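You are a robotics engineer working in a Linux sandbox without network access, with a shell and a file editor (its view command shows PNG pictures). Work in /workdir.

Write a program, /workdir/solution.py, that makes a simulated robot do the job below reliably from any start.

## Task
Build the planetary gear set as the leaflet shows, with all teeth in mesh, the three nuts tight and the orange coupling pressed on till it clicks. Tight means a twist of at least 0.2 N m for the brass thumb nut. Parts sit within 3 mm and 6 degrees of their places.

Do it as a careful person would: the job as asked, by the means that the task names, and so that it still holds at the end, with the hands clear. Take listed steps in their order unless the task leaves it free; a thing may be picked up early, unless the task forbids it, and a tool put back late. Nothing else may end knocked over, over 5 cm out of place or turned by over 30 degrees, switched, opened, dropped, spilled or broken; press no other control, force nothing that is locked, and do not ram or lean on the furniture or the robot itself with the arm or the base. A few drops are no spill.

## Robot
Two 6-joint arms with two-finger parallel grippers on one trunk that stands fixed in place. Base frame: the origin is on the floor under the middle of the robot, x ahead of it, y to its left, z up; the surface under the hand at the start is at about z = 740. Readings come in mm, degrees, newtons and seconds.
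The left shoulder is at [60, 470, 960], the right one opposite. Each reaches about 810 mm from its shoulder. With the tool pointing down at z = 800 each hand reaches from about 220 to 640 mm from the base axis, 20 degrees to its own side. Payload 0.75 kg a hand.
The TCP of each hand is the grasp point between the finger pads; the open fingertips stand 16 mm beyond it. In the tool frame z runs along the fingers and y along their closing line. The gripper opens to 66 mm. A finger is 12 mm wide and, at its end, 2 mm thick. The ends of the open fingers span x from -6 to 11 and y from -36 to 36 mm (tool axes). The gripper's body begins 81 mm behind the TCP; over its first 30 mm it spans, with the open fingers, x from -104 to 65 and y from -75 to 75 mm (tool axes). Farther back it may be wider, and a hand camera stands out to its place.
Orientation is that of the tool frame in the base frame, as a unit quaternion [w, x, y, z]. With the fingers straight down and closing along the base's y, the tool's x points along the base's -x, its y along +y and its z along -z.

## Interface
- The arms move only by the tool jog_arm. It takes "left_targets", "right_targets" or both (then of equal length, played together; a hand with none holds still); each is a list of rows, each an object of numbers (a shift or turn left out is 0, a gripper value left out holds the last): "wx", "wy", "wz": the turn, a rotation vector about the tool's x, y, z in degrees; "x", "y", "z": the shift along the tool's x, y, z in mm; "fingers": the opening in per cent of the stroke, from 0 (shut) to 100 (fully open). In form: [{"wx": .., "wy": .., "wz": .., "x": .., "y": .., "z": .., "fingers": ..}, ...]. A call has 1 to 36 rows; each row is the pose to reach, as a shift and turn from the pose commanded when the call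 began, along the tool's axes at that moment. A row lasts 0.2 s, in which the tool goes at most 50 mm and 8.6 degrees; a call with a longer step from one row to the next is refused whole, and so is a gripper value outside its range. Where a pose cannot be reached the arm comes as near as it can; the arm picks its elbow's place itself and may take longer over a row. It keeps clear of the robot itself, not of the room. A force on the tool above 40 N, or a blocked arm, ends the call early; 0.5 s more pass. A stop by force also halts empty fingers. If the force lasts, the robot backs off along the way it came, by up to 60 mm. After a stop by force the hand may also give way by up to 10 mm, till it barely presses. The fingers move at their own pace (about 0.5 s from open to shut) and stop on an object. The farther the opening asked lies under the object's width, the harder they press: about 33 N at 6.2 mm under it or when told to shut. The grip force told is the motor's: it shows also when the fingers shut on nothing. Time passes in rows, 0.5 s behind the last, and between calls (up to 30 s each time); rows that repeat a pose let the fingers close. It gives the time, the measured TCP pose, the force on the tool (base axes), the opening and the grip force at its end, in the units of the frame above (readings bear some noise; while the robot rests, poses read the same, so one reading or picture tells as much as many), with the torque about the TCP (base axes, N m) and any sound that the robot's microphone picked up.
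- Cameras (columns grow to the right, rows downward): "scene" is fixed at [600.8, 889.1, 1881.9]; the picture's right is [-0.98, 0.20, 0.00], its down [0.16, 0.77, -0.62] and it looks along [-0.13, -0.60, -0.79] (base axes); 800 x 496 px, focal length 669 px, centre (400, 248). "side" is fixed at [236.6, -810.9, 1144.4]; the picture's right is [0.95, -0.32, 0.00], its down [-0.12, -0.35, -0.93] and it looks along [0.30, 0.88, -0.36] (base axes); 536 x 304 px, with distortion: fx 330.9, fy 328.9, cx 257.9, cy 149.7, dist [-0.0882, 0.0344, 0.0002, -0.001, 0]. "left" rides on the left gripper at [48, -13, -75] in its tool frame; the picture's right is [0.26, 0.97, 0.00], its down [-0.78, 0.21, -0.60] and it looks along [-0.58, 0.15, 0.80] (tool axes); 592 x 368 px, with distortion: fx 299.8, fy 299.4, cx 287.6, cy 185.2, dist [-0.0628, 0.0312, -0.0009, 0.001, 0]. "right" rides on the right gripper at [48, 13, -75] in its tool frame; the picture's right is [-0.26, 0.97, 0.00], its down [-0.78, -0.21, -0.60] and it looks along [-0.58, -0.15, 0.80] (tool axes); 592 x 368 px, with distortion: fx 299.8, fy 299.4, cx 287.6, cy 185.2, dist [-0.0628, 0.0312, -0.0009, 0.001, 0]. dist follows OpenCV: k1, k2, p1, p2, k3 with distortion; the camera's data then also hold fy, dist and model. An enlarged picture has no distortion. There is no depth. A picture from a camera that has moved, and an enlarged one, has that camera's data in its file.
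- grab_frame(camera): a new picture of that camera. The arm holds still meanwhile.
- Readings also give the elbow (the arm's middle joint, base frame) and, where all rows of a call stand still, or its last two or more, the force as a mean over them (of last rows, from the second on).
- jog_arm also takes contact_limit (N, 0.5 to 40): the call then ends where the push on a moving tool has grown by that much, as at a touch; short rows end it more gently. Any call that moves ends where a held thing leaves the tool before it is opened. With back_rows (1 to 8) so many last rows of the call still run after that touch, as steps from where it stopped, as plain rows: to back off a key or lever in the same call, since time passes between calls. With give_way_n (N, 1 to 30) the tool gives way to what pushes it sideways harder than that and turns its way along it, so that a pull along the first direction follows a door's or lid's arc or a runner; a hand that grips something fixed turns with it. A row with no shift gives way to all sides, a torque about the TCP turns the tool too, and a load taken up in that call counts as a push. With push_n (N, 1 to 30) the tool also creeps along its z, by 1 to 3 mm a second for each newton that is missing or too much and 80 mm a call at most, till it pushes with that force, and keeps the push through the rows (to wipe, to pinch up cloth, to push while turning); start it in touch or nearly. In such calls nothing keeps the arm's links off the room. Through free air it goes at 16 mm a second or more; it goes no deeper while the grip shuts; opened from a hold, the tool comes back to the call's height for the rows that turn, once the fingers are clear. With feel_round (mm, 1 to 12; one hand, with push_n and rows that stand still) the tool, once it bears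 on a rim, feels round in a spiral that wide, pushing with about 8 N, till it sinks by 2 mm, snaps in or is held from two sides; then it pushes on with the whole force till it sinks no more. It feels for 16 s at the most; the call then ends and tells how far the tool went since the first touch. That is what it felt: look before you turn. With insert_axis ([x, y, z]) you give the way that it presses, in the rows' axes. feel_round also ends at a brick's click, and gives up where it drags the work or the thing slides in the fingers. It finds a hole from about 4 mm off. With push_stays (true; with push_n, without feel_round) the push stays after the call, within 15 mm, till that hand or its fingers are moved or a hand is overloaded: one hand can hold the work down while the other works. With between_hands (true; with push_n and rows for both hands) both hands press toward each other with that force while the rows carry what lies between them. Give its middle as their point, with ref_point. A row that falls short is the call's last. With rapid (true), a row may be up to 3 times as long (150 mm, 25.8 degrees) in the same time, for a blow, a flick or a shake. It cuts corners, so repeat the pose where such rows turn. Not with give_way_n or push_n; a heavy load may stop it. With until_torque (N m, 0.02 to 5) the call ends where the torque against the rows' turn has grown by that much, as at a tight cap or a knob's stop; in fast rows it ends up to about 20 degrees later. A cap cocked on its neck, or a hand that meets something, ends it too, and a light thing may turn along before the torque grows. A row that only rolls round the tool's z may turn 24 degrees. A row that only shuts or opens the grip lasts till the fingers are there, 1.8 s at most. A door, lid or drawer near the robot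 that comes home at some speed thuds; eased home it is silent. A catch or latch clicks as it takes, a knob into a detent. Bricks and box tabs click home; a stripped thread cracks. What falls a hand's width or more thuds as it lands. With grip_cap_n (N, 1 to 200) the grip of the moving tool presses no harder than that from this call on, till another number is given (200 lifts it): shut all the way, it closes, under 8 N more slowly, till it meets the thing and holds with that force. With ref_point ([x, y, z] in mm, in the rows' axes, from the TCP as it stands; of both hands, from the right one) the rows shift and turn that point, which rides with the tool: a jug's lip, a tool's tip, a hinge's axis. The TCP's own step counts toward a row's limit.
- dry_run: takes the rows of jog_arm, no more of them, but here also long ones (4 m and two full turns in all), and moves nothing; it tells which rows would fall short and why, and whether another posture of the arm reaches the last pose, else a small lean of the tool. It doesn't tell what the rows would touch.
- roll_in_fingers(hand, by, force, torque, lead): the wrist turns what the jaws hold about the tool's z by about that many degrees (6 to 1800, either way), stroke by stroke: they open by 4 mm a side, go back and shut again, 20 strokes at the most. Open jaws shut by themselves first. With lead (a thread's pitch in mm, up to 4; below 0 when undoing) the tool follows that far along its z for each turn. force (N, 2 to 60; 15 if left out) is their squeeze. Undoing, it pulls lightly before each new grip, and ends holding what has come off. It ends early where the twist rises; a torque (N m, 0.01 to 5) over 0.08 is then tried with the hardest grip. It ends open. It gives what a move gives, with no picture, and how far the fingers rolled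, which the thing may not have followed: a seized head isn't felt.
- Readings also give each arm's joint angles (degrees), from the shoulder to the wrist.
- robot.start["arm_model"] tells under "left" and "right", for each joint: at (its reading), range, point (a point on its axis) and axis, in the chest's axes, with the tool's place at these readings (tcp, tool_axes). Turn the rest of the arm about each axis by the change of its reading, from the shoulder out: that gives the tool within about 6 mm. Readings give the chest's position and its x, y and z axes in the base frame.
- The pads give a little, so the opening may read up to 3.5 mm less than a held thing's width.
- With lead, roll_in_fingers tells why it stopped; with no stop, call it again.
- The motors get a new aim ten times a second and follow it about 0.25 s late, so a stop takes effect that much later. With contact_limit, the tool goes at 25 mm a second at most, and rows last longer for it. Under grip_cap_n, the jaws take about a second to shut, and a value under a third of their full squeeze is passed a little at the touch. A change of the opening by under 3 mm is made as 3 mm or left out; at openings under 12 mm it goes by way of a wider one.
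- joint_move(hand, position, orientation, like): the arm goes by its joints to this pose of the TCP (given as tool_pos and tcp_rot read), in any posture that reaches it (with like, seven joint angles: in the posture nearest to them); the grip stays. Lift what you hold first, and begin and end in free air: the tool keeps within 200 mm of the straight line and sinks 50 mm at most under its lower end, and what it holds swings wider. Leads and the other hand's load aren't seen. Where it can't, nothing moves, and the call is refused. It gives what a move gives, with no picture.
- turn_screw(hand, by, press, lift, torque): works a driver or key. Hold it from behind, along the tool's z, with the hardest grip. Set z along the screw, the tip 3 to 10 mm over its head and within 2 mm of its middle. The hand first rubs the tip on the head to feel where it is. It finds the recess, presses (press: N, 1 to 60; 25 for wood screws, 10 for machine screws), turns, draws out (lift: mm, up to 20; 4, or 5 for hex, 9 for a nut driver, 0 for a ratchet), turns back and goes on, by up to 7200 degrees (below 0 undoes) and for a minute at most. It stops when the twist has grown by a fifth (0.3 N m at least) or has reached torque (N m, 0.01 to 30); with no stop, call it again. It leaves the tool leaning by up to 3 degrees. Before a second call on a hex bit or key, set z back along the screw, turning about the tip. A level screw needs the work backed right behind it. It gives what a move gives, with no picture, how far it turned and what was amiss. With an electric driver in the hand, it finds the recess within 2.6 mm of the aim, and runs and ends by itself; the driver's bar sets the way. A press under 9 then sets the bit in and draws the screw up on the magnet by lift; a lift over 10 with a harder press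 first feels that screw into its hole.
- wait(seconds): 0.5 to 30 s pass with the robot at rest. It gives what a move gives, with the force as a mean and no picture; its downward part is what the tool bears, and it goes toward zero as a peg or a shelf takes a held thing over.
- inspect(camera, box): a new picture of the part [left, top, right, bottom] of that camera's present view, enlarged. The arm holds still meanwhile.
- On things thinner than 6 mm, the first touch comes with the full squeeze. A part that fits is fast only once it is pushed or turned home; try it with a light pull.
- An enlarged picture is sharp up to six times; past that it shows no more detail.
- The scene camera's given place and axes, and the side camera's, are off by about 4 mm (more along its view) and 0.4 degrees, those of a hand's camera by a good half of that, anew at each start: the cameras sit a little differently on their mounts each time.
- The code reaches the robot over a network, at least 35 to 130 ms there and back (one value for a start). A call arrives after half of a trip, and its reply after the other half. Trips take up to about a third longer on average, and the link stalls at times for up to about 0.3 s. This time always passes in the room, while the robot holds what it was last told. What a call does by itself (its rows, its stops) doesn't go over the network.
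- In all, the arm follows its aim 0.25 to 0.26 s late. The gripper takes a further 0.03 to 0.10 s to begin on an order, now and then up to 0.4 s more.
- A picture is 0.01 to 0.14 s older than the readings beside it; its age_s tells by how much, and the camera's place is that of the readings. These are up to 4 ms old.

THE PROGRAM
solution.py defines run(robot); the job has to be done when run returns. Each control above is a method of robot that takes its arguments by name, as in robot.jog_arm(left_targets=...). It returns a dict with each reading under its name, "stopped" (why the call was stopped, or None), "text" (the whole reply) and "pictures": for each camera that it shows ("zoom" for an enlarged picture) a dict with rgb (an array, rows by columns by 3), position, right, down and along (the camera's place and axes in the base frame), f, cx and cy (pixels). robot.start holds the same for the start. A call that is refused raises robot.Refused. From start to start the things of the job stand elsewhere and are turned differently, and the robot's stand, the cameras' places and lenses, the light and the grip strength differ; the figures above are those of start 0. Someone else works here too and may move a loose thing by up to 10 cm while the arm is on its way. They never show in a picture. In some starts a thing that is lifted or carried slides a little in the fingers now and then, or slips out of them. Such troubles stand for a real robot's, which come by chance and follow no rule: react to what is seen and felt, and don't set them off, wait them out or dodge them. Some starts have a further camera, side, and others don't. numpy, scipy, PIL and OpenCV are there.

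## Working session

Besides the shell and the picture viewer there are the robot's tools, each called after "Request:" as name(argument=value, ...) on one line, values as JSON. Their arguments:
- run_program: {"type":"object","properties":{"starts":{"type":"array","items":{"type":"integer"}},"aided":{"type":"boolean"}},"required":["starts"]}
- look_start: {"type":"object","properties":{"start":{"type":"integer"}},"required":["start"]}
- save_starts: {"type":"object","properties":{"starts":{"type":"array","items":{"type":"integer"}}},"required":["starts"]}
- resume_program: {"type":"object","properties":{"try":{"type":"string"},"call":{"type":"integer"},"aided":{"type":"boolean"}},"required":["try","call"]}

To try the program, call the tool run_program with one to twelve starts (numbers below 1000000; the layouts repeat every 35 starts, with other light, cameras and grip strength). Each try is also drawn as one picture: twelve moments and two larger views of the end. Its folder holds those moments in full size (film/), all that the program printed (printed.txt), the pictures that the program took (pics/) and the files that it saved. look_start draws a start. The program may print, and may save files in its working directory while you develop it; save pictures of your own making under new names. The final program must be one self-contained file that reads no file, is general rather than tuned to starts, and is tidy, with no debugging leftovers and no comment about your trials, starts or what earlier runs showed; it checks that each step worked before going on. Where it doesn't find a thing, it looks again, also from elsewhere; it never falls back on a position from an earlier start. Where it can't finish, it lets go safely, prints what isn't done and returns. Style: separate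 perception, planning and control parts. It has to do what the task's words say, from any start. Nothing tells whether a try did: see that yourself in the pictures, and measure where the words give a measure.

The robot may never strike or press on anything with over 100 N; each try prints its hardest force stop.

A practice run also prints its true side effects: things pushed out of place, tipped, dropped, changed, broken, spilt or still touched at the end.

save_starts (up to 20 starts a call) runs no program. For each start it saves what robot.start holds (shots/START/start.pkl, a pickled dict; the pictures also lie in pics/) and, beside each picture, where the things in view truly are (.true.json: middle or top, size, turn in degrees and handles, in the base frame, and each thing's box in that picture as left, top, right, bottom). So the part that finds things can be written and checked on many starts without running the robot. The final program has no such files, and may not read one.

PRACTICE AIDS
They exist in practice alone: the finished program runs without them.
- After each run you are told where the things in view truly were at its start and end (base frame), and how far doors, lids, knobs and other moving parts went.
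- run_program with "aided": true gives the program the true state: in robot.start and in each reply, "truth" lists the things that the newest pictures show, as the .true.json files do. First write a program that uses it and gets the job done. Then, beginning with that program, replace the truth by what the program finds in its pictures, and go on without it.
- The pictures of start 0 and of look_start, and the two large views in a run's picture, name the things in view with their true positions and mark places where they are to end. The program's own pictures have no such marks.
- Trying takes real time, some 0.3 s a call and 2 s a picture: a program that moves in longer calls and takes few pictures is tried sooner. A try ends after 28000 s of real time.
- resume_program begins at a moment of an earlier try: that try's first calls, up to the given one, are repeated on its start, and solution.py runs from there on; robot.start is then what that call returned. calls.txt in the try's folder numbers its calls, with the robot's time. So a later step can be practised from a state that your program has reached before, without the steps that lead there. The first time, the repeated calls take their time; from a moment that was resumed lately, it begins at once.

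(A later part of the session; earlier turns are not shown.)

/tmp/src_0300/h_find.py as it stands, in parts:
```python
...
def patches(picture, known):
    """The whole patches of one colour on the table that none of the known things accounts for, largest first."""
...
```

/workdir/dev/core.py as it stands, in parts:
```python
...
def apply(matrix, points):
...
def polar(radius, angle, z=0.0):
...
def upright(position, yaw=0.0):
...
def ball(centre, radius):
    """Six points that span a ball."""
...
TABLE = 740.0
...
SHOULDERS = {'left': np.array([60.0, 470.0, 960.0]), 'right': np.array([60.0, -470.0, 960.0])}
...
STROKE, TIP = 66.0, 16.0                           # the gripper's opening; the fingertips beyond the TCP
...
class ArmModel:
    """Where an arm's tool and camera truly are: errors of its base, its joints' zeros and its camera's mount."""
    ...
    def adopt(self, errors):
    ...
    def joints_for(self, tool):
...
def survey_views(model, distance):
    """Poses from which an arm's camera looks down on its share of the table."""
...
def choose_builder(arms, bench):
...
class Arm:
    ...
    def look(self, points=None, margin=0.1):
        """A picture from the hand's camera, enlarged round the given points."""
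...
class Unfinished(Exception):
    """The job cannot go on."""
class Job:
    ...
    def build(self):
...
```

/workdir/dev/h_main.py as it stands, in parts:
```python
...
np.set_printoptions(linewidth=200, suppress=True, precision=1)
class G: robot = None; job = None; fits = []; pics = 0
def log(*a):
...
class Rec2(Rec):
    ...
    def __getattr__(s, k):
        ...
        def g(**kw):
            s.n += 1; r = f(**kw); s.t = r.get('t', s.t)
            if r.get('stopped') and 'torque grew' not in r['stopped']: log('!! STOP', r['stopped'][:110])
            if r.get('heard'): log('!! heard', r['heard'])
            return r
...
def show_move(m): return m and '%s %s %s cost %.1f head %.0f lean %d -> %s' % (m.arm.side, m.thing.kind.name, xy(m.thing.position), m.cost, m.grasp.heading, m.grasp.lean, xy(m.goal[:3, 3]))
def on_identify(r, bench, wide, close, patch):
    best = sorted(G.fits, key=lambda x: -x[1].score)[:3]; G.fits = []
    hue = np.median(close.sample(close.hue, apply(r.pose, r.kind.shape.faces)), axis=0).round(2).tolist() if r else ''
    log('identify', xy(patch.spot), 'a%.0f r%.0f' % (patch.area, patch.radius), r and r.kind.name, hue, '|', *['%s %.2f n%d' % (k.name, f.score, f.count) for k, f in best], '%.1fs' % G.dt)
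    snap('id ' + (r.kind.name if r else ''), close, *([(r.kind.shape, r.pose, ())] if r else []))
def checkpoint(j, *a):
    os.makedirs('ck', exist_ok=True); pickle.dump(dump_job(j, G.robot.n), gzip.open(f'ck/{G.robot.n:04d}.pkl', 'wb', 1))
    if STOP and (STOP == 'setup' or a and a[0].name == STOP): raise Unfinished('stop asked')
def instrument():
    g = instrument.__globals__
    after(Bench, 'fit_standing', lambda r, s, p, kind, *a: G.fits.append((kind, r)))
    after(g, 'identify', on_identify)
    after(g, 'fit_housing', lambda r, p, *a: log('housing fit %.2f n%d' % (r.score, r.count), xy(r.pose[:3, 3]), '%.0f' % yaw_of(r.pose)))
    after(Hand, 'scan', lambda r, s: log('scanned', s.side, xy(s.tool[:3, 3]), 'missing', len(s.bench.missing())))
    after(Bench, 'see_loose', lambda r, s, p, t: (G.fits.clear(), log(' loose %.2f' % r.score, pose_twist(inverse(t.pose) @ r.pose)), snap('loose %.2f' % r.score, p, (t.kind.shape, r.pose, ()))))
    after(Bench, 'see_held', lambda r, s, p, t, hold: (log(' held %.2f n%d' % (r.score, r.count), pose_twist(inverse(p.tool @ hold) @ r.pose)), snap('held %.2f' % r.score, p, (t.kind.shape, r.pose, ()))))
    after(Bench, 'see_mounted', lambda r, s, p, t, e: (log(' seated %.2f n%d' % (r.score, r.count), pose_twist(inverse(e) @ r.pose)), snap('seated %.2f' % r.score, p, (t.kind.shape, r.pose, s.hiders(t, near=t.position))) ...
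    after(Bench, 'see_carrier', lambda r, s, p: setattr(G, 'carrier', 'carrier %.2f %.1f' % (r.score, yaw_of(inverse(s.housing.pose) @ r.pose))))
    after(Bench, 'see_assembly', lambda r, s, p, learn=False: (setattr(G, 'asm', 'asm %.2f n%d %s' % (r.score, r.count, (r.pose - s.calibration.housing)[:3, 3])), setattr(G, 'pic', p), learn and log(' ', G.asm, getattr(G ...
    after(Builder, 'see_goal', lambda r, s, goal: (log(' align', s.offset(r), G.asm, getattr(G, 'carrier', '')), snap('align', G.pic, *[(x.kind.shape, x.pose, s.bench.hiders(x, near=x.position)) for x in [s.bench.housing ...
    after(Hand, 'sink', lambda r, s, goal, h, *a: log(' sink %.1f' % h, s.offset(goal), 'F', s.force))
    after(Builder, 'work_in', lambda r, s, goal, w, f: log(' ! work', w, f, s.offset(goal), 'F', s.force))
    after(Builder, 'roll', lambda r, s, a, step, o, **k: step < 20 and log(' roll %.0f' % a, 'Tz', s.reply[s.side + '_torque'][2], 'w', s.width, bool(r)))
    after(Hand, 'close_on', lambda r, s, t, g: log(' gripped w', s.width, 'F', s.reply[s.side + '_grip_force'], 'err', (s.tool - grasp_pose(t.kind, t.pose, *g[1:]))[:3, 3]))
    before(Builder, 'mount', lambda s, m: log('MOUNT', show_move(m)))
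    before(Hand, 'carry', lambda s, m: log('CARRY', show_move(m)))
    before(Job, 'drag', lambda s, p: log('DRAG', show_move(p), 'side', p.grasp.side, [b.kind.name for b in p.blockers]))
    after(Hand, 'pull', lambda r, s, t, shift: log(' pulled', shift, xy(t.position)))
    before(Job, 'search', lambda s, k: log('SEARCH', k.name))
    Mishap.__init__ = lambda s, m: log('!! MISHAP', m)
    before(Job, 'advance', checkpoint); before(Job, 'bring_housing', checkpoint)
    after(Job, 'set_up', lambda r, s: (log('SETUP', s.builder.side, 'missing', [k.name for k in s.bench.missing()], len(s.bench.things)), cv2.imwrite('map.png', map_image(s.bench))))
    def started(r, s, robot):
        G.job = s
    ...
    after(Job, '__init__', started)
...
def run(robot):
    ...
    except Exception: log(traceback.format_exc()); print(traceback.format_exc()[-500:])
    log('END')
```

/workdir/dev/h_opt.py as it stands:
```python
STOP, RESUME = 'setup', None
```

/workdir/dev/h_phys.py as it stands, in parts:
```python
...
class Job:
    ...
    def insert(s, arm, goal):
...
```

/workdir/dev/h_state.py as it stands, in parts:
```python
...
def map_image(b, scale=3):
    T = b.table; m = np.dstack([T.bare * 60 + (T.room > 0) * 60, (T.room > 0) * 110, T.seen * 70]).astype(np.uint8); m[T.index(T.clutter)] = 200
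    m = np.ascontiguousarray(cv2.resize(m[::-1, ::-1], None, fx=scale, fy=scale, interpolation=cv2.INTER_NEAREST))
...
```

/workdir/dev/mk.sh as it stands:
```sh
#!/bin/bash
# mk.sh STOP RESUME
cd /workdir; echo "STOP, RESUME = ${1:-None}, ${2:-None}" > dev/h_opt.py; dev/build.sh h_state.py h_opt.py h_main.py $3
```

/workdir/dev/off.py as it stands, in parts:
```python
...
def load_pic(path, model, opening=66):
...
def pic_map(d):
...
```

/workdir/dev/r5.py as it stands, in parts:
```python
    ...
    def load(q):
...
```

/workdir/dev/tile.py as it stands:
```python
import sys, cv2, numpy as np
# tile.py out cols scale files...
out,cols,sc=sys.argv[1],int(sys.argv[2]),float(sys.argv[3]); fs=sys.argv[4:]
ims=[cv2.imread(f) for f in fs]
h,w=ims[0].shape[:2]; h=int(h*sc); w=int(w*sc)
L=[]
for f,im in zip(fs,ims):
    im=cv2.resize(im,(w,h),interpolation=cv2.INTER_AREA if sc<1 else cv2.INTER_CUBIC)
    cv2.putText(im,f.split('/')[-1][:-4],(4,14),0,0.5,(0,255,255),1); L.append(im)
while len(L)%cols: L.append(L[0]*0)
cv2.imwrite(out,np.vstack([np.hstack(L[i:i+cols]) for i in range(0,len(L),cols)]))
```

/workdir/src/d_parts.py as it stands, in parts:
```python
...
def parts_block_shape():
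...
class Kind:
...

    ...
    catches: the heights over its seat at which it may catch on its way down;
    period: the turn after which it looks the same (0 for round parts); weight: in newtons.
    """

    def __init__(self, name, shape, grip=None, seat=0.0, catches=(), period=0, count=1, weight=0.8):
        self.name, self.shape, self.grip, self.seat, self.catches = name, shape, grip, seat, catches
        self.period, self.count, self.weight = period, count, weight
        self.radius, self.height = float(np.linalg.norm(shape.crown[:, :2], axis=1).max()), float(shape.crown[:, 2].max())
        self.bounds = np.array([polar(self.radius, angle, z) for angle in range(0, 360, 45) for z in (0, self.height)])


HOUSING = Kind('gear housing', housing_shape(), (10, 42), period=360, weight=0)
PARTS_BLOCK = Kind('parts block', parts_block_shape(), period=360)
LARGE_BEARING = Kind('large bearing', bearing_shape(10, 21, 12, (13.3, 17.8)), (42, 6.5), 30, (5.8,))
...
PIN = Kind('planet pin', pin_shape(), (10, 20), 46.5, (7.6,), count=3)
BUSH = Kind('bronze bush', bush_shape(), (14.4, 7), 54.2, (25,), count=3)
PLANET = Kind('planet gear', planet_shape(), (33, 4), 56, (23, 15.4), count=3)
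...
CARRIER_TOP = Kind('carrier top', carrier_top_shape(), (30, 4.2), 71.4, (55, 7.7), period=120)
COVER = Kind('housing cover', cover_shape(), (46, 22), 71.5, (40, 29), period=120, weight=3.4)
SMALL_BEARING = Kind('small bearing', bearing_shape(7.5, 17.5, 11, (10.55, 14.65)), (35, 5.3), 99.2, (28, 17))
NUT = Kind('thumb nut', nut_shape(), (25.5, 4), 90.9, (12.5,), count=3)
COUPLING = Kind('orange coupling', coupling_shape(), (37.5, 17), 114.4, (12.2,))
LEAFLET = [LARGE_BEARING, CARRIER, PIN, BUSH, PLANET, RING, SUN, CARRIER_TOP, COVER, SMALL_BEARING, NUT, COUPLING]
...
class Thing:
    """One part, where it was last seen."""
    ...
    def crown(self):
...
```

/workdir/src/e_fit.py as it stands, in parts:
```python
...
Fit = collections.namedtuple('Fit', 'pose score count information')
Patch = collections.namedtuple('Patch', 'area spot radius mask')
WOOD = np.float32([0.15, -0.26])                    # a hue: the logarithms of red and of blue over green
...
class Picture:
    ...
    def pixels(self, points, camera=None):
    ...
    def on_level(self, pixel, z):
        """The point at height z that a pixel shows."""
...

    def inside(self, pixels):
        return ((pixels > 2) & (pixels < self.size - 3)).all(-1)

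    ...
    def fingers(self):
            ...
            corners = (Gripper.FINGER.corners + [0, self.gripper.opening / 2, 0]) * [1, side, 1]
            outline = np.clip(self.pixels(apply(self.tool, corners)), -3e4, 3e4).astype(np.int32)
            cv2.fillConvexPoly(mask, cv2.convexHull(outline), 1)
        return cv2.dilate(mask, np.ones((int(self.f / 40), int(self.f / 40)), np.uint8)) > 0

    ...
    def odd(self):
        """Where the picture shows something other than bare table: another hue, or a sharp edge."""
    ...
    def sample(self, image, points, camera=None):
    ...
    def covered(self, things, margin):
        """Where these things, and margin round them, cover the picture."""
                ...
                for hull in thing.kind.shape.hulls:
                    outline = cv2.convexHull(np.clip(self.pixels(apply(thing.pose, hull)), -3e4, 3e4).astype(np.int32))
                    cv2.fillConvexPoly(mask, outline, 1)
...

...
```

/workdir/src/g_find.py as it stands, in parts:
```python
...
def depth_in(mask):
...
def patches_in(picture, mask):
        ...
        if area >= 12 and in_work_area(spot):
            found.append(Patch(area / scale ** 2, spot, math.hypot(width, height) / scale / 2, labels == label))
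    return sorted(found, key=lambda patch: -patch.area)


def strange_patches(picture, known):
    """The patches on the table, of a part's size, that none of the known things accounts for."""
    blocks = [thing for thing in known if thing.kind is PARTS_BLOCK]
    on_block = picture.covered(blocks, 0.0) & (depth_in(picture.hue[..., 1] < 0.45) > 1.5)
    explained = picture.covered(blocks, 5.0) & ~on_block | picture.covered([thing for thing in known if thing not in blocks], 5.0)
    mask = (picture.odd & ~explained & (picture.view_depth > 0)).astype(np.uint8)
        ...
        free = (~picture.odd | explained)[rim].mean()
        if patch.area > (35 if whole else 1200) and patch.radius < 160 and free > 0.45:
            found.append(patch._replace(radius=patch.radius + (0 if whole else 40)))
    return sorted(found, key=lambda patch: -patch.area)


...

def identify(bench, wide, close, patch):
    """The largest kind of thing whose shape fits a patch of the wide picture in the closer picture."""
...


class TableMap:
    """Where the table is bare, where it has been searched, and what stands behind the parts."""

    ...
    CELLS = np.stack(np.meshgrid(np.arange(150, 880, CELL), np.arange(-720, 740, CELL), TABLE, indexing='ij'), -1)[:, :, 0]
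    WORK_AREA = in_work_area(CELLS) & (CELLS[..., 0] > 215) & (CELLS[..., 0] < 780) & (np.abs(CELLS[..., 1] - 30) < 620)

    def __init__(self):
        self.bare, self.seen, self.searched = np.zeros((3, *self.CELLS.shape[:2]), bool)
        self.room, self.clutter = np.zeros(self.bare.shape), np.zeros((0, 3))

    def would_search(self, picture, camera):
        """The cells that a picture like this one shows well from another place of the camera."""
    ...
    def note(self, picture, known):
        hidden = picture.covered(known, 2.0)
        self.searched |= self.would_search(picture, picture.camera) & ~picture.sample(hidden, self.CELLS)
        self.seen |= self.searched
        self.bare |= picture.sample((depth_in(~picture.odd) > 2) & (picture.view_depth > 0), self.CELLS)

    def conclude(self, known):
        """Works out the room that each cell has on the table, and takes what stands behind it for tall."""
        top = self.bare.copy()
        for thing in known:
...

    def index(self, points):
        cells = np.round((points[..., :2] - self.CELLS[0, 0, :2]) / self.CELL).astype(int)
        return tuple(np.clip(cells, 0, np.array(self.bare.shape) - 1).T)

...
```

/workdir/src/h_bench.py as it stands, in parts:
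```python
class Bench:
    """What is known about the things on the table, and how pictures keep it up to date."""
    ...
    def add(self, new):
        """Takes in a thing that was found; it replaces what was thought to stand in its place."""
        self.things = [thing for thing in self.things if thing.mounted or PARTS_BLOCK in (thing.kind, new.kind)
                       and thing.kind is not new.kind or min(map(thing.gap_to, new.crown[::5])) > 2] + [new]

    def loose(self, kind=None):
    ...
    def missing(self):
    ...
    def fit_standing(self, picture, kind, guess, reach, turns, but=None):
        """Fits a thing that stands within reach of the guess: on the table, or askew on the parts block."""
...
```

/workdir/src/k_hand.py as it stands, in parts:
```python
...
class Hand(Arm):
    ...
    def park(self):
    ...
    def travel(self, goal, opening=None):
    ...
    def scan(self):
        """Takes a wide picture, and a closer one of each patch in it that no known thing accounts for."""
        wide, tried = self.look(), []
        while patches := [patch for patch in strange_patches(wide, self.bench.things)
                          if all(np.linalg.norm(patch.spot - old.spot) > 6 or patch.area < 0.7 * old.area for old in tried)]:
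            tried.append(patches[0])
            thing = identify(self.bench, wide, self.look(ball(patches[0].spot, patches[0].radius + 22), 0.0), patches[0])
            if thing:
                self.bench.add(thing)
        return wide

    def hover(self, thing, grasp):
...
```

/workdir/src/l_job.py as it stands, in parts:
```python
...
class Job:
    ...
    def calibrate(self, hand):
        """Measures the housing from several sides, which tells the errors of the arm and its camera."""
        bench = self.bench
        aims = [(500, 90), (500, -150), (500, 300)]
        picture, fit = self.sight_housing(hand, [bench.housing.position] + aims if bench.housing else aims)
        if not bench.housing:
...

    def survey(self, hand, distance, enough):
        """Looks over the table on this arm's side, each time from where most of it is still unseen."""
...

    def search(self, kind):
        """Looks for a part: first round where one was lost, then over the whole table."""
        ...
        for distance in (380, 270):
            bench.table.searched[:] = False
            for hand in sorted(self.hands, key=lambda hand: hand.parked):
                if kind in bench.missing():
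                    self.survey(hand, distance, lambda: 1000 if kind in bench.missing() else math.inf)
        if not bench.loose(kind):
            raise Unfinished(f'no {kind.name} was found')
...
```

View /workdir/v/a.png

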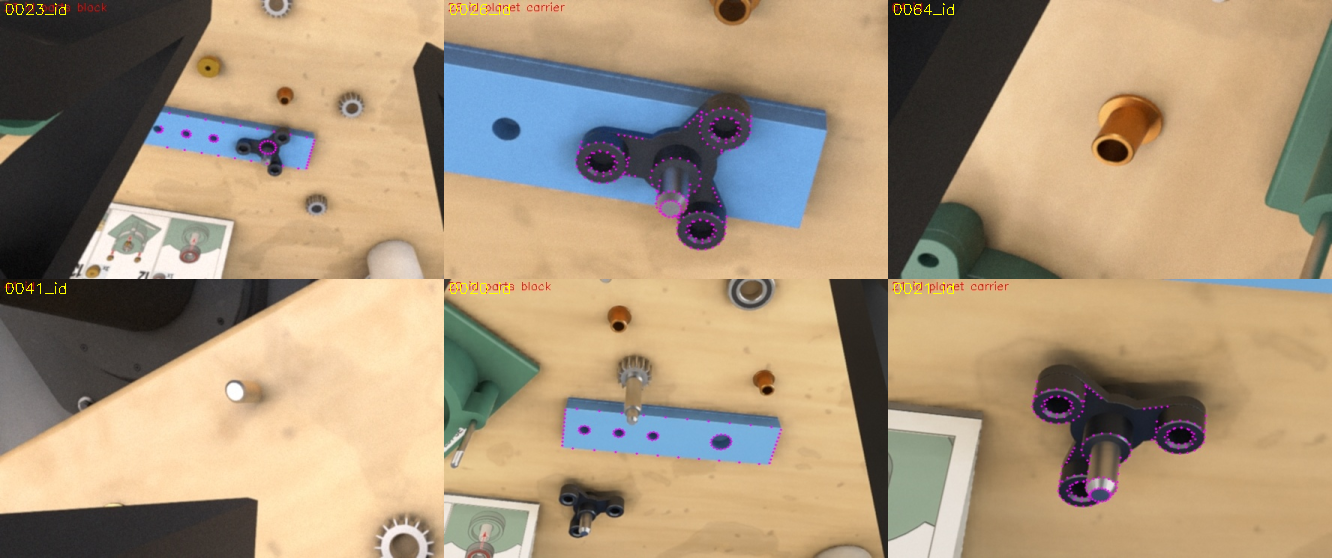

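```bash
cd /workdir; python - <<'E'
import re
def sub(f, a, b, n=1):
    s=open(f).read(); assert s.count(a)>=1, (f,a); open(f,'w').write(s.replace(a,b) if n==0 else s.replace(a,b,n))
f='src/d_parts.py'
sub(f,'''    period: the turn after which it looks the same (0 for round parts); weight: in newtons.
    """

    def __init__(self, name, shape, grip=None, seat=0.0, catches=(), period=0, count=1, weight=0.8):
        self.name, self.shape, self.grip, self.seat, self.catches = name, shape, grip, seat, catches
        self.period, self.count, self.weight = period, count, weight
''','''    period: the turn after which it looks the same (0 for round parts); weight: in newtons;
    hue: the logarithms of red and of blue over green on its top, counted from the table's.
    """

    def __init__(self, name, shape, grip=None, seat=0.0, catches=(), period=0, count=1, weight=0.8, hue=(-0.13, 0.25)):
        self.name, self.shape, self.grip, self.seat, self.catches = name, shape, grip, seat, catches
        self.period, self.count, self.weight, self.hue = period, count, weight, hue
''')
sub(f,"parts_block_shape(), period=360)","parts_block_shape(), period=360, hue=(-0.5, 0.5))")
sub(f,"54.2, (25,), count=3)","54.2, (25,), count=3, hue=(0.17, -0.35))")
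sub(f,"period=120, weight=3.4)","period=120, weight=3.4, hue=(-0.38, 0.12))")
sub(f,"99.2, (28, 17))","99.2, (28, 17), hue=(0.55, 0.03))")
sub(f,"(12.5,), count=3)","(12.5,), count=3, hue=(0.06, -0.55))")
sub(f,"114.4, (12.2,))","114.4, (12.2,), hue=(0.22, -0.12))")
sub('src/e_fit.py',"'area spot radius mask'","'area spot radius mask whole'")
f='src/g_find.py'
sub(f,"/ scale / 2, labels == label))","/ scale / 2, labels == label, True))")
sub(f,'''    on_block = picture.covered(blocks, 0.0) & (depth_in(picture.hue[..., 1] < 0.45) > 1.5)
''','''    on_block = picture.covered(blocks, 0.0) & (depth_in(picture.hue[..., 0] > -0.33) > 1.5)
''')
sub(f,"patch._replace(radius=patch.radius + (0 if whole else 40))","patch._replace(radius=patch.radius + (0 if whole else 40), whole=whole)")
s=open(f).read()
a=s.index('def identify('); b=s.index('class TableMap')
s=s[:a]+'''def likely_kinds(patch, missing):
    """The kinds of thing that a patch may be, by its size; one that runs out of the picture must be large and still sought."""
    kinds = LEAFLET + [PARTS_BLOCK] if patch.whole else [kind for kind in missing if kind.radius > 35]
    return [kind for kind in kinds if 0.2 * kind.radius ** 2 < patch.area < 14 * kind.radius * (kind.radius + kind.height)]


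def identify(bench, wide, close, patch, kinds):
    """The largest kind of thing whose shape and hue fit a patch of the wide picture in the closer picture."""
    best, found = 0.0, None
    for kind in kinds:
        spot = close.on_level(close.pixels(patch.spot), TABLE + kind.height / 2)
        reach = max(0.6 * patch.radius, 0.8 * kind.radius - 0.5 * patch.radius) + 6
        fit = bench.fit_standing(close, kind, upright([*spot[:2], TABLE]), min(reach, 90), range(0, kind.period or 1, 4))
        thing = Thing(kind, fit.pose)
        hue = np.median(close.sample(close.hue, apply(fit.pose, kind.shape.faces)), axis=0)
        score = fit.score - max(0.0, np.linalg.norm(hue - kind.hue) - 0.2)
        if score < 0.47 or fit.count < 0.5 * len(kind.shape.points) or score ** 3 * fit.count * kind.radius < best:
            continue
        body, near = wide.covered([thing], 0.0), wide.covered([thing], 4.0)
        round_it = wide.covered([thing], 12.0) & ~near & ~wide.covered(bench.things, 3.0) & (wide.view_depth > 0)
        if near[patch.mask].mean() > 0.3 and wide.odd[body].mean() > 0.45 and wide.odd[round_it].sum() <= 0.6 * round_it.sum():
            best, found = score ** 3 * fit.count * kind.radius, thing
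    return found


'''+s[b:]
open(f,'w').write(s)
sub(f,'''        self.bare, self.seen, self.searched = np.zeros((3, *self.CELLS.shape[:2]), bool)
        self.room, self.clutter = np.zeros(self.bare.shape), np.zeros((0, 3))
''','''        self.votes, self.room, self.clutter = np.zeros(self.SIZE, int), np.zeros(self.SIZE), np.zeros((0, 3))
        self.seen = np.zeros(self.SIZE, bool)
        self.search_anew()

    def search_anew(self):
        self.looks, self.searched = np.zeros(self.SIZE, int), np.zeros(self.SIZE, bool)
        self.dismissed = []                         # the patches that turned out to be no part

    def was_dismissed(self, patch):
        return sum(np.linalg.norm(patch.spot - old.spot) < 8 + 0.3 * old.radius and patch.area < 2 * old.area
                   and old.area < 2 * patch.area for old in self.dismissed) > 1
''')
sub(f,"    WORK_AREA = in_work","    SIZE = CELLS.shape[:2]\n    WORK_AREA = in_work")
sub(f,'''        hidden = picture.covered(known, 2.0)
        self.searched |= self.would_search(picture, picture.camera) & ~picture.sample(hidden, self.CELLS)
        self.seen |= self.searched
        self.bare |= picture.sample((depth_in(~picture.odd) > 2) & (picture.view_depth > 0), self.CELLS)
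''','''        shown = self.would_search(picture, picture.camera)
        unhidden = picture.sample((picture.view_depth > 0) & ~picture.covered(known, 4.0), self.CELLS)
        self.looks += shown
        self.searched |= shown & unhidden
        self.seen |= self.searched
        self.votes += unhidden * np.where(picture.sample(depth_in(~picture.odd) > 2, self.CELLS), 3, -2)
''')
sub(f,"top = self.bare.copy()","top = self.votes > 0")
sub(f,"np.array(self.bare.shape) - 1","np.array(self.SIZE) - 1")
sub('src/h_bench.py','''        self.things = [thing for thing in self.things if thing.mounted or PARTS_BLOCK in (thing.kind, new.kind)
                       and thing.kind is not new.kind or min(map(thing.gap_to, new.crown[::5])) > 2] + [new]
''','''        def stays(thing):
            if PARTS_BLOCK in (thing.kind, new.kind):
                return thing.kind is not new.kind
            return thing.mounted or min(map(thing.gap_to, new.crown[::3])) > 2.5

        self.things = list(filter(stays, self.things)) + [new]
''')
sub('src/k_hand.py','''        wide, tried = self.look(), []
        while patches := [patch for patch in strange_patches(wide, self.bench.things)
                          if all(np.linalg.norm(patch.spot - old.spot) > 6 or patch.area < 0.7 * old.area for old in tried)]:
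            tried.append(patches[0])
            thing = identify(self.bench, wide, self.look(ball(patches[0].spot, patches[0].radius + 22), 0.0), patches[0])
            if thing:
                self.bench.add(thing)
        return wide
''','''        bench, wide, tried = self.bench, self.look(), []

        def worth_a_look(patch):
            return (likely_kinds(patch, bench.missing()) and not bench.table.was_dismissed(patch)
                    and all(np.linalg.norm(patch.spot - old.spot) > 6 or patch.area < 0.7 * old.area for old in tried))

        while patch := next(filter(worth_a_look, strange_patches(wide, bench.things)), None):
            tried.append(patch)
            close = self.look(ball(patch.spot, patch.radius + 22), 0.0)
            if thing := identify(bench, wide, close, patch, likely_kinds(patch, bench.missing())):
                bench.add(thing)
            else:
                bench.table.dismissed.append(patch)
        bench.table.note(wide, bench.things)
''')
f='src/l_job.py'
s=open(f).read()
a=s.index('    def survey('); b=s.index('    def search(')
s=s[:a]+'''    def survey(self, hand, distance, patience, sought=None):
        """Looks over the table on this arm's side, each time from where most of it is still unseen.

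        What known things hide is looked at as often as patience tells. The survey ends when all of the sought kinds are found.
        """
        table, sign = self.bench.table, np.sign(SHOULDERS[hand.side][1])
        share = TableMap.WORK_AREA & (sign * TableMap.CELLS[..., 1] > -20)
        if hand.width < STROKE - 2:
            hand.park()
        wide = hand.look()
        views = [(view, table.would_search(wide, view @ hand.model.mount) & share) for view in survey_views(hand.model, distance)]
        while sought is None or set(sought) & set(self.bench.missing()):
            wanted = ~table.searched & (table.looks < patience)
            gains = np.array([np.sum(cells & wanted) * TableMap.CELL ** 2 for _, cells in views])
            if gains.max() < (1500 if sought else 7000):
                break
            ways = [np.abs(hand.model.joints_for(view) - hand.joints).max() for view, _ in views]
            hand.travel(views[int(np.argmax(gains / np.add(ways, 150)))][0], STROKE)
            hand.scan()

    def set_up(self):
        for hand in self.hands:
            hand.park()
        for hand in self.hands:
            self.calibrate(hand)
            self.survey(hand, 380, 1)
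        self.bench.table.conclude(self.bench.things)
        for hand in self.hands[::-1]:
            if self.bench.missing():
                self.survey(hand, 330, 2, self.bench.missing())
        self.bench.table.conclude(self.bench.things)
        self.builder = choose_builder(self.hands, self.bench)

'''+s[b:]
open(f,'w').write(s)
sub(f,'''            bench.table.searched[:] = False
            for hand in sorted(self.hands, key=lambda hand: hand.parked):
                if kind in bench.missing():
                    self.survey(hand, distance, lambda: 1000 if kind in bench.missing() else math.inf)
''','''            bench.table.search_anew()
            for hand in sorted(self.hands, key=lambda hand: hand.parked):
                if kind in bench.missing():
                    self.survey(hand, distance, 2, [kind])
''')
sub(f,'''        bench = self.bench
        for (spot, distance, swing) in''','''        bench = self.bench
        bench.table.search_anew()
        for spot, distance, swing in''')
sub('dev/h_state.py',"T.bare * 60","(T.votes > 0) * 60")
sub('dev/h_main.py',"def on_identify(r, bench, wide, close, patch):","def on_identify(r, bench, wide, close, patch, kinds):")
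sub('dev/h_main.py',"axis=0).round(2).tolist() if r else ''","axis=0).astype(float).round(2).tolist() if r else ''")
E
dev/build.sh; cat > dev/t6.py <<'E'
from off import *
import time, gzip
exec(open('/workdir/dev/h_state.py').read())
d=sys.argv[1]; st=pickle.load(gzip.open(sorted(glob.glob(d+'/ck/*'))[0]))
models = {s: ArmModel(s) for s in ('left', 'right')}
for m, e in zip(models.values(), st['errors']): m.adopt(e)
b = Bench(list(models.values())); H = Thing(HOUSING, st['places'][-1]); H.mounted = True; b.things = [H]; b.housing = H
pm=pic_map(d); L=[l.split() for l in open(d+'/log.txt')]
ends=[(int(l[0]),l[3]) for l in L if l[2]=='scanned']
wides=[c for c in pm if abs(json.load(open(pm[c][:-4]+'.json'))['f']-300)<8]
views=[(side,[c for c in pm if max(w for w in wides if w<=e)<=c<=e]) for e,side in ends]
views=[v for v in views if v[0]=='left'][:22:2]+[v for v in views if v[0]=='right'][:22:2]
n=0;t0=time.time()
for side,cs in views:
    P=[load_pic(pm[c],models[side]) for c in cs]; wide=P[0]; tried=[]
    def worth(p): return likely_kinds(p,b.missing()) and not b.table.was_dismissed(p) and all(np.linalg.norm(p.spot - o.spot) > 6 or p.area < 0.7 * o.area for o in tried)
    while q:=next(filter(worth,strange_patches(wide,b.things)),None):
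        tried.append(q); close = max(P, key=lambda p: p.inside(p.pixels(q.spot + np.array([polar(min(q.radius,70), a) for a in range(0, 360, 45)]))).all() * p.f - p.f / 1e3)
        t=identify(b,wide,close,q,likely_kinds(q,b.missing())); n+=1
        if t: b.add(t)
        else: b.table.dismissed.append(q)
        print(side[0],'%.0f,%.0f'%tuple(q.spot[:2]),'a%.0f'%q.area,t and t.kind.name.split()[-1],end='; ')
    b.table.note(wide,b.things)
b.table.conclude(b.things); print('\n',n,time.time()-t0,len(b.things),[k.name for k in b.missing()]); cv2.imwrite(sys.argv[2],map_image(b,2))
E
cd dev; export OMP_NUM_THREADS=1; (python t6.py ../runs/037_start16 ../v/a1.png > /tmp/o1 2>&1 & python t6.py ../runs/037_start18 ../v/a2.png > /tmp/o2 2>&1; wait); cat /tmp/o1 /tmp/o2; python tile.py ../v/a.png 2 1 ../v/a1.png ../v/a2.png
```

```text
Traceback (most recent call last):
  File "/workdir/dev/t6.py", line 11, in <module>
    views=[(side,[c for c in pm if max(w for w in wides if w<=e)<=c<=e]) for e,side in ends]
                                   ~~~^^^^^^^^^^^^^^^^^^^^^^^^^^
ValueError: max() iterable argument is empty
Traceback (most recent call last):
  File "/workdir/dev/t6.py", line 11, in <module>
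    views=[(side,[c for c in pm if max(w for w in wides if w<=e)<=c<=e]) for e,side in ends]
                                   ~~~^^^^^^^^^^^^^^^^^^^^^^^^^^
ValueError: max() iterable argument is empty[ WARN:0@0.013] global loadsave.cpp:275 findDecoder imread_('../v/a1.png'): can't open/read file: check file path/integrity
[ WARN:0@0.013] global loadsave.cpp:275 findDecoder imread_('../v/a2.png'): can't open/read file: check file path/integrity
Traceback (most recent call last):
  File "/workdir/dev/tile.py", line 5, in <module>
    h,w=ims[0].shape[:2]; h=int(h*sc); w=int(w*sc)
        ^^^^^^^^^^^^
AttributeError: 'NoneType' object has no attribute 'shape'
```

View /workdir/v/a.png

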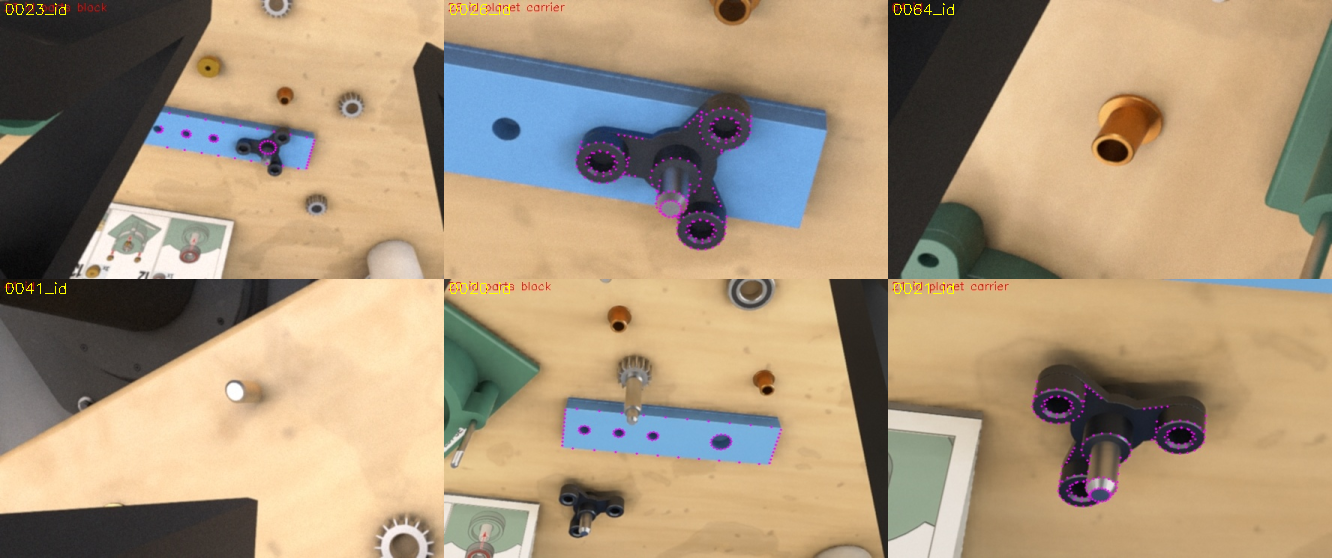

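```bash
cd /workdir/dev; sed -i "s/abs(json.load(open(pm\[c\]\[:-4\]+'.json'))\['f'\]-300)<8/json.load(open(pm[c][:-4]+'.json'))['f']<325/" t6.py; export OMP_NUM_THREADS=1; (python t6.py ../runs/037_start16 ../v/a1.png > /tmp/o1 2>&1 & python t6.py ../runs/037_start18 ../v/a2.png > /tmp/o2 2>&1; wait); cat /tmp/o1 /tmp/o2; python tile.py ../v/a.png 2 1 ../v/a1.png ../v/a2.png
```

```text
l 238,501 a14056 None; l 550,192 a12084 block; l 332,601 a10118 None; l 775,510 a6306 None; l 549,234 a1524 carrier; l 233,329 a1229 None; l 344,663 a1209 None; l 645,319 a1116 gear; l 471,334 a1016 gear; l 360,227 a814 gear; l 473,249 a584 bush; l 786,429 a557 None; l 287,94 a499 bush; l 261,191 a148 pin; l 522,291 a36 None; l 778,502 a3155 None; l 707,-81 a24520 None; l 353,-238 a8502 cover; l 499,-236 a8217 gear; l 449,157 a779 nut; l 362,-114 a647 bush; l 370,-30 a417 pin; l 365,14 a382 pin; l 563,-199 a157 None; l 511,106 a137 None; l 513,148 a109 None; l 709,108 a13037 None; l 449,575 a9224 None; l 616,568 a1449 None; l 358,110 a901 nut; l 509,137 a400 None; l 516,232 a37 None; l 408,577 a4524 None; l 488,591 a3303 None; l 304,-48 a1835 bearing; l 274,20 a1355 shaft; l 511,139 a172 None; l 509,94 a125 None; l 515,200 a110 None; l 523,288 a67 None; l 518,232 a52 None; l 714,-531 a18729 None; l 237,-121 a2690 None; l 606,-357 a2324 top; l 516,163 a479 None; l 470,-322 a1083 nut; l 565,-200 a101 None; l 511,90 a38 None; l 522,285 a111 None; l 604,670 a93 None; l 656,670 a37 None; r 515,-413 a1173 bearing; r 662,-211 a109 None; r 397,-480 a1931 coupling; r 551,76 a160 None; r 514,195 a73 None; r 512,233 a157 None; r 547,74 a133 None; r 560,74 a37 None; r 510,118 a74 None; r 535,75 a291 None; r 514,234 a116 None; r 480,-312 a52 None; r 415,-466 a65 None; r 522,127 a711 None; r 516,215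 a38 None; r 393,-218 a36 None; 
 67 46.57173275947571 22 []
l 619,311 a13069 block; l 771,247 a3725 carrier; l 472,356 a1555 bearing; l 579,270 a1040 shaft; l 410,253 a943 gear; l 574,394 a646 bush; l 520,248 a620 bush; l 446,167 a255 pin; l 479,231 a163 pin; l 733,255 a160 None; l 619,213 a67 None; l 727,235 a44 None; l 347,116 a42 None; l 416,673 a2042 None; l 402,397 a950 gear; l 617,310 a83 None; l 736,260 a76 None; l 617,235 a60 None; l 618,216 a55 None; l 617,285 a44 None; l 616,340 a43 None; l 270,194 a20605 None; l 465,-146 a8302 cover; l 609,-157 a7428 gear; l 448,101 a916 nut; l 459,1 a435 pin; l 619,239 a65 None; l 605,670 a3015 None; l 501,472 a575 bush; l 618,281 a86 None; l 737,263 a51 None; l 731,239 a49 None; l 618,327 a36 None; l 506,-112 a35 None; l 409,3 a1123 gear; l 361,117 a873 nut; l 327,108 a10777 None; l 648,668 a3567 None; l 328,-63 a2432 None; l 619,395 a48 None; l 619,413 a37 None; l 655,-305 a2396 top; l 555,-383 a1868 coupling; l 538,-289 a1302 bearing; l 620,418 a38 None; l 569,-360 a170 None; l 620,263 a117 None; l 813,561 a303 None; l 822,533 a121 None; l 673,-127 a81 None; l 621,270 a52 None; l 407,-301 a909 nut; r 616,-664 a44 None; r 621,199 a87 None; r 733,201 a85 None; r 769,214 a107 None; r 746,203 a125 None; r 772,212 a56 pin; r 734,249 a97 None; r 761,211 a63 None; 
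 60 28.739559173583984 23 []
```

View /workdir/v/a.png

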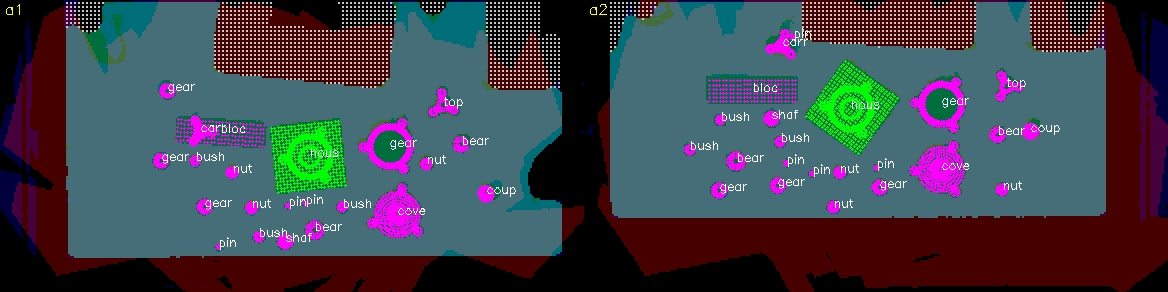

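```bash
cd /workdir; cat > dev/ed.py <<'E'
def sub(f, a, b):
    f='/workdir/'+f; s=open(f).read(); assert s.count(a)==1, (f,s.count(a),a); open(f,'w').write(s.replace(a,b))
def cut(f, a, b, new):
    f='/workdir/'+f; s=open(f).read(); i=s.index(a); j=s.index(b,i+1) if b else len(s); open(f,'w').write(s[:i]+new+s[j:])
E
python - <<'E'
import sys; sys.path.insert(0,'dev')
from ed import *
f='src/g_find.py'
sub(f,'''    on_block = picture.covered(blocks, 0.0) & (depth_in(picture.hue[..., 0] > -0.33) > 1.5)
''','''    on_block = np.zeros(picture.odd.shape, np.uint8)
    for block in blocks:
        cv2.fillConvexPoly(on_block, picture.hull_of(block.crown), 1)
    on_block = (on_block > 0) & (depth_in(picture.hue[..., 0] > -0.33) > 1.5)
''')
sub(f,'''        if patch.area > (35 if whole else 1200) and''','''        least = 1200 if not whole else 110 if explained[rim].mean() > 0.15 else 35
        if patch.area > least and''')
f='src/e_fit.py'
sub(f,'''    def inside(self, pixels):''','''    def hull_of(self, points):
        return cv2.convexHull(np.clip(self.pixels(points), -3e4, 3e4).astype(np.int32))

    def inside(self, pixels):''')
sub(f,'''            outline = np.clip(self.pixels(apply(self.tool, corners)), -3e4, 3e4).astype(np.int32)
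            cv2.fillConvexPoly(mask, cv2.convexHull(outline), 1)
''','''            cv2.fillConvexPoly(mask, self.hull_of(apply(self.tool, corners)), 1)
''')
sub(f,"outline = cv2.convexHull(np.clip(self.pixels(apply(thing.pose, hull)), -3e4, 3e4).astype(np.int32))","outline = self.hull_of(apply(thing.pose, hull))")
f='dev/h_main.py'
sub(f,"            s.n += 1; r = f(**kw)","            if time.time() - G.t0 > LIMIT and not G.over: G.over = True; log('!! TIME LIMIT'); raise Unfinished('time limit')\n            s.n += 1; r = f(**kw)")
sub(f,"class G: robot = None;","class G: t0 = time.time(); over = False; mishaps = 0; robot = None;")
sub(f,"    if STOP and (STOP","    if G.mishaps > MOST: raise Unfinished('too many mishaps')\n    if STOP and (STOP")
sub(f,"lambda s, m: log('!! MISHAP', m)","lambda s, m: (log('!! MISHAP', m), setattr(G, 'mishaps', G.mishaps + 1), None)[2]")
sub(f,"    log('END')","    log('END real %.0f cpu %.0f' % (time.time() - G.t0, time.process_time()))")
open('dev/mk.sh','w').write('''#!/bin/bash
# mk.sh STOP RESUME ; env LIMIT (real s), MOST (mishaps)
cd /workdir; echo "STOP, RESUME, LIMIT, MOST = ${1:-None}, ${2:-None}, ${LIMIT:-1500}, ${MOST:-4}" > dev/h_opt.py; dev/build.sh h_state.py h_opt.py h_main.py $3
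''')
E
rm -rf runs/037_start18/pics runs/037_start18/d; LIMIT=900 dev/mk.sh "'setup'"
```

```text
(no output)
```

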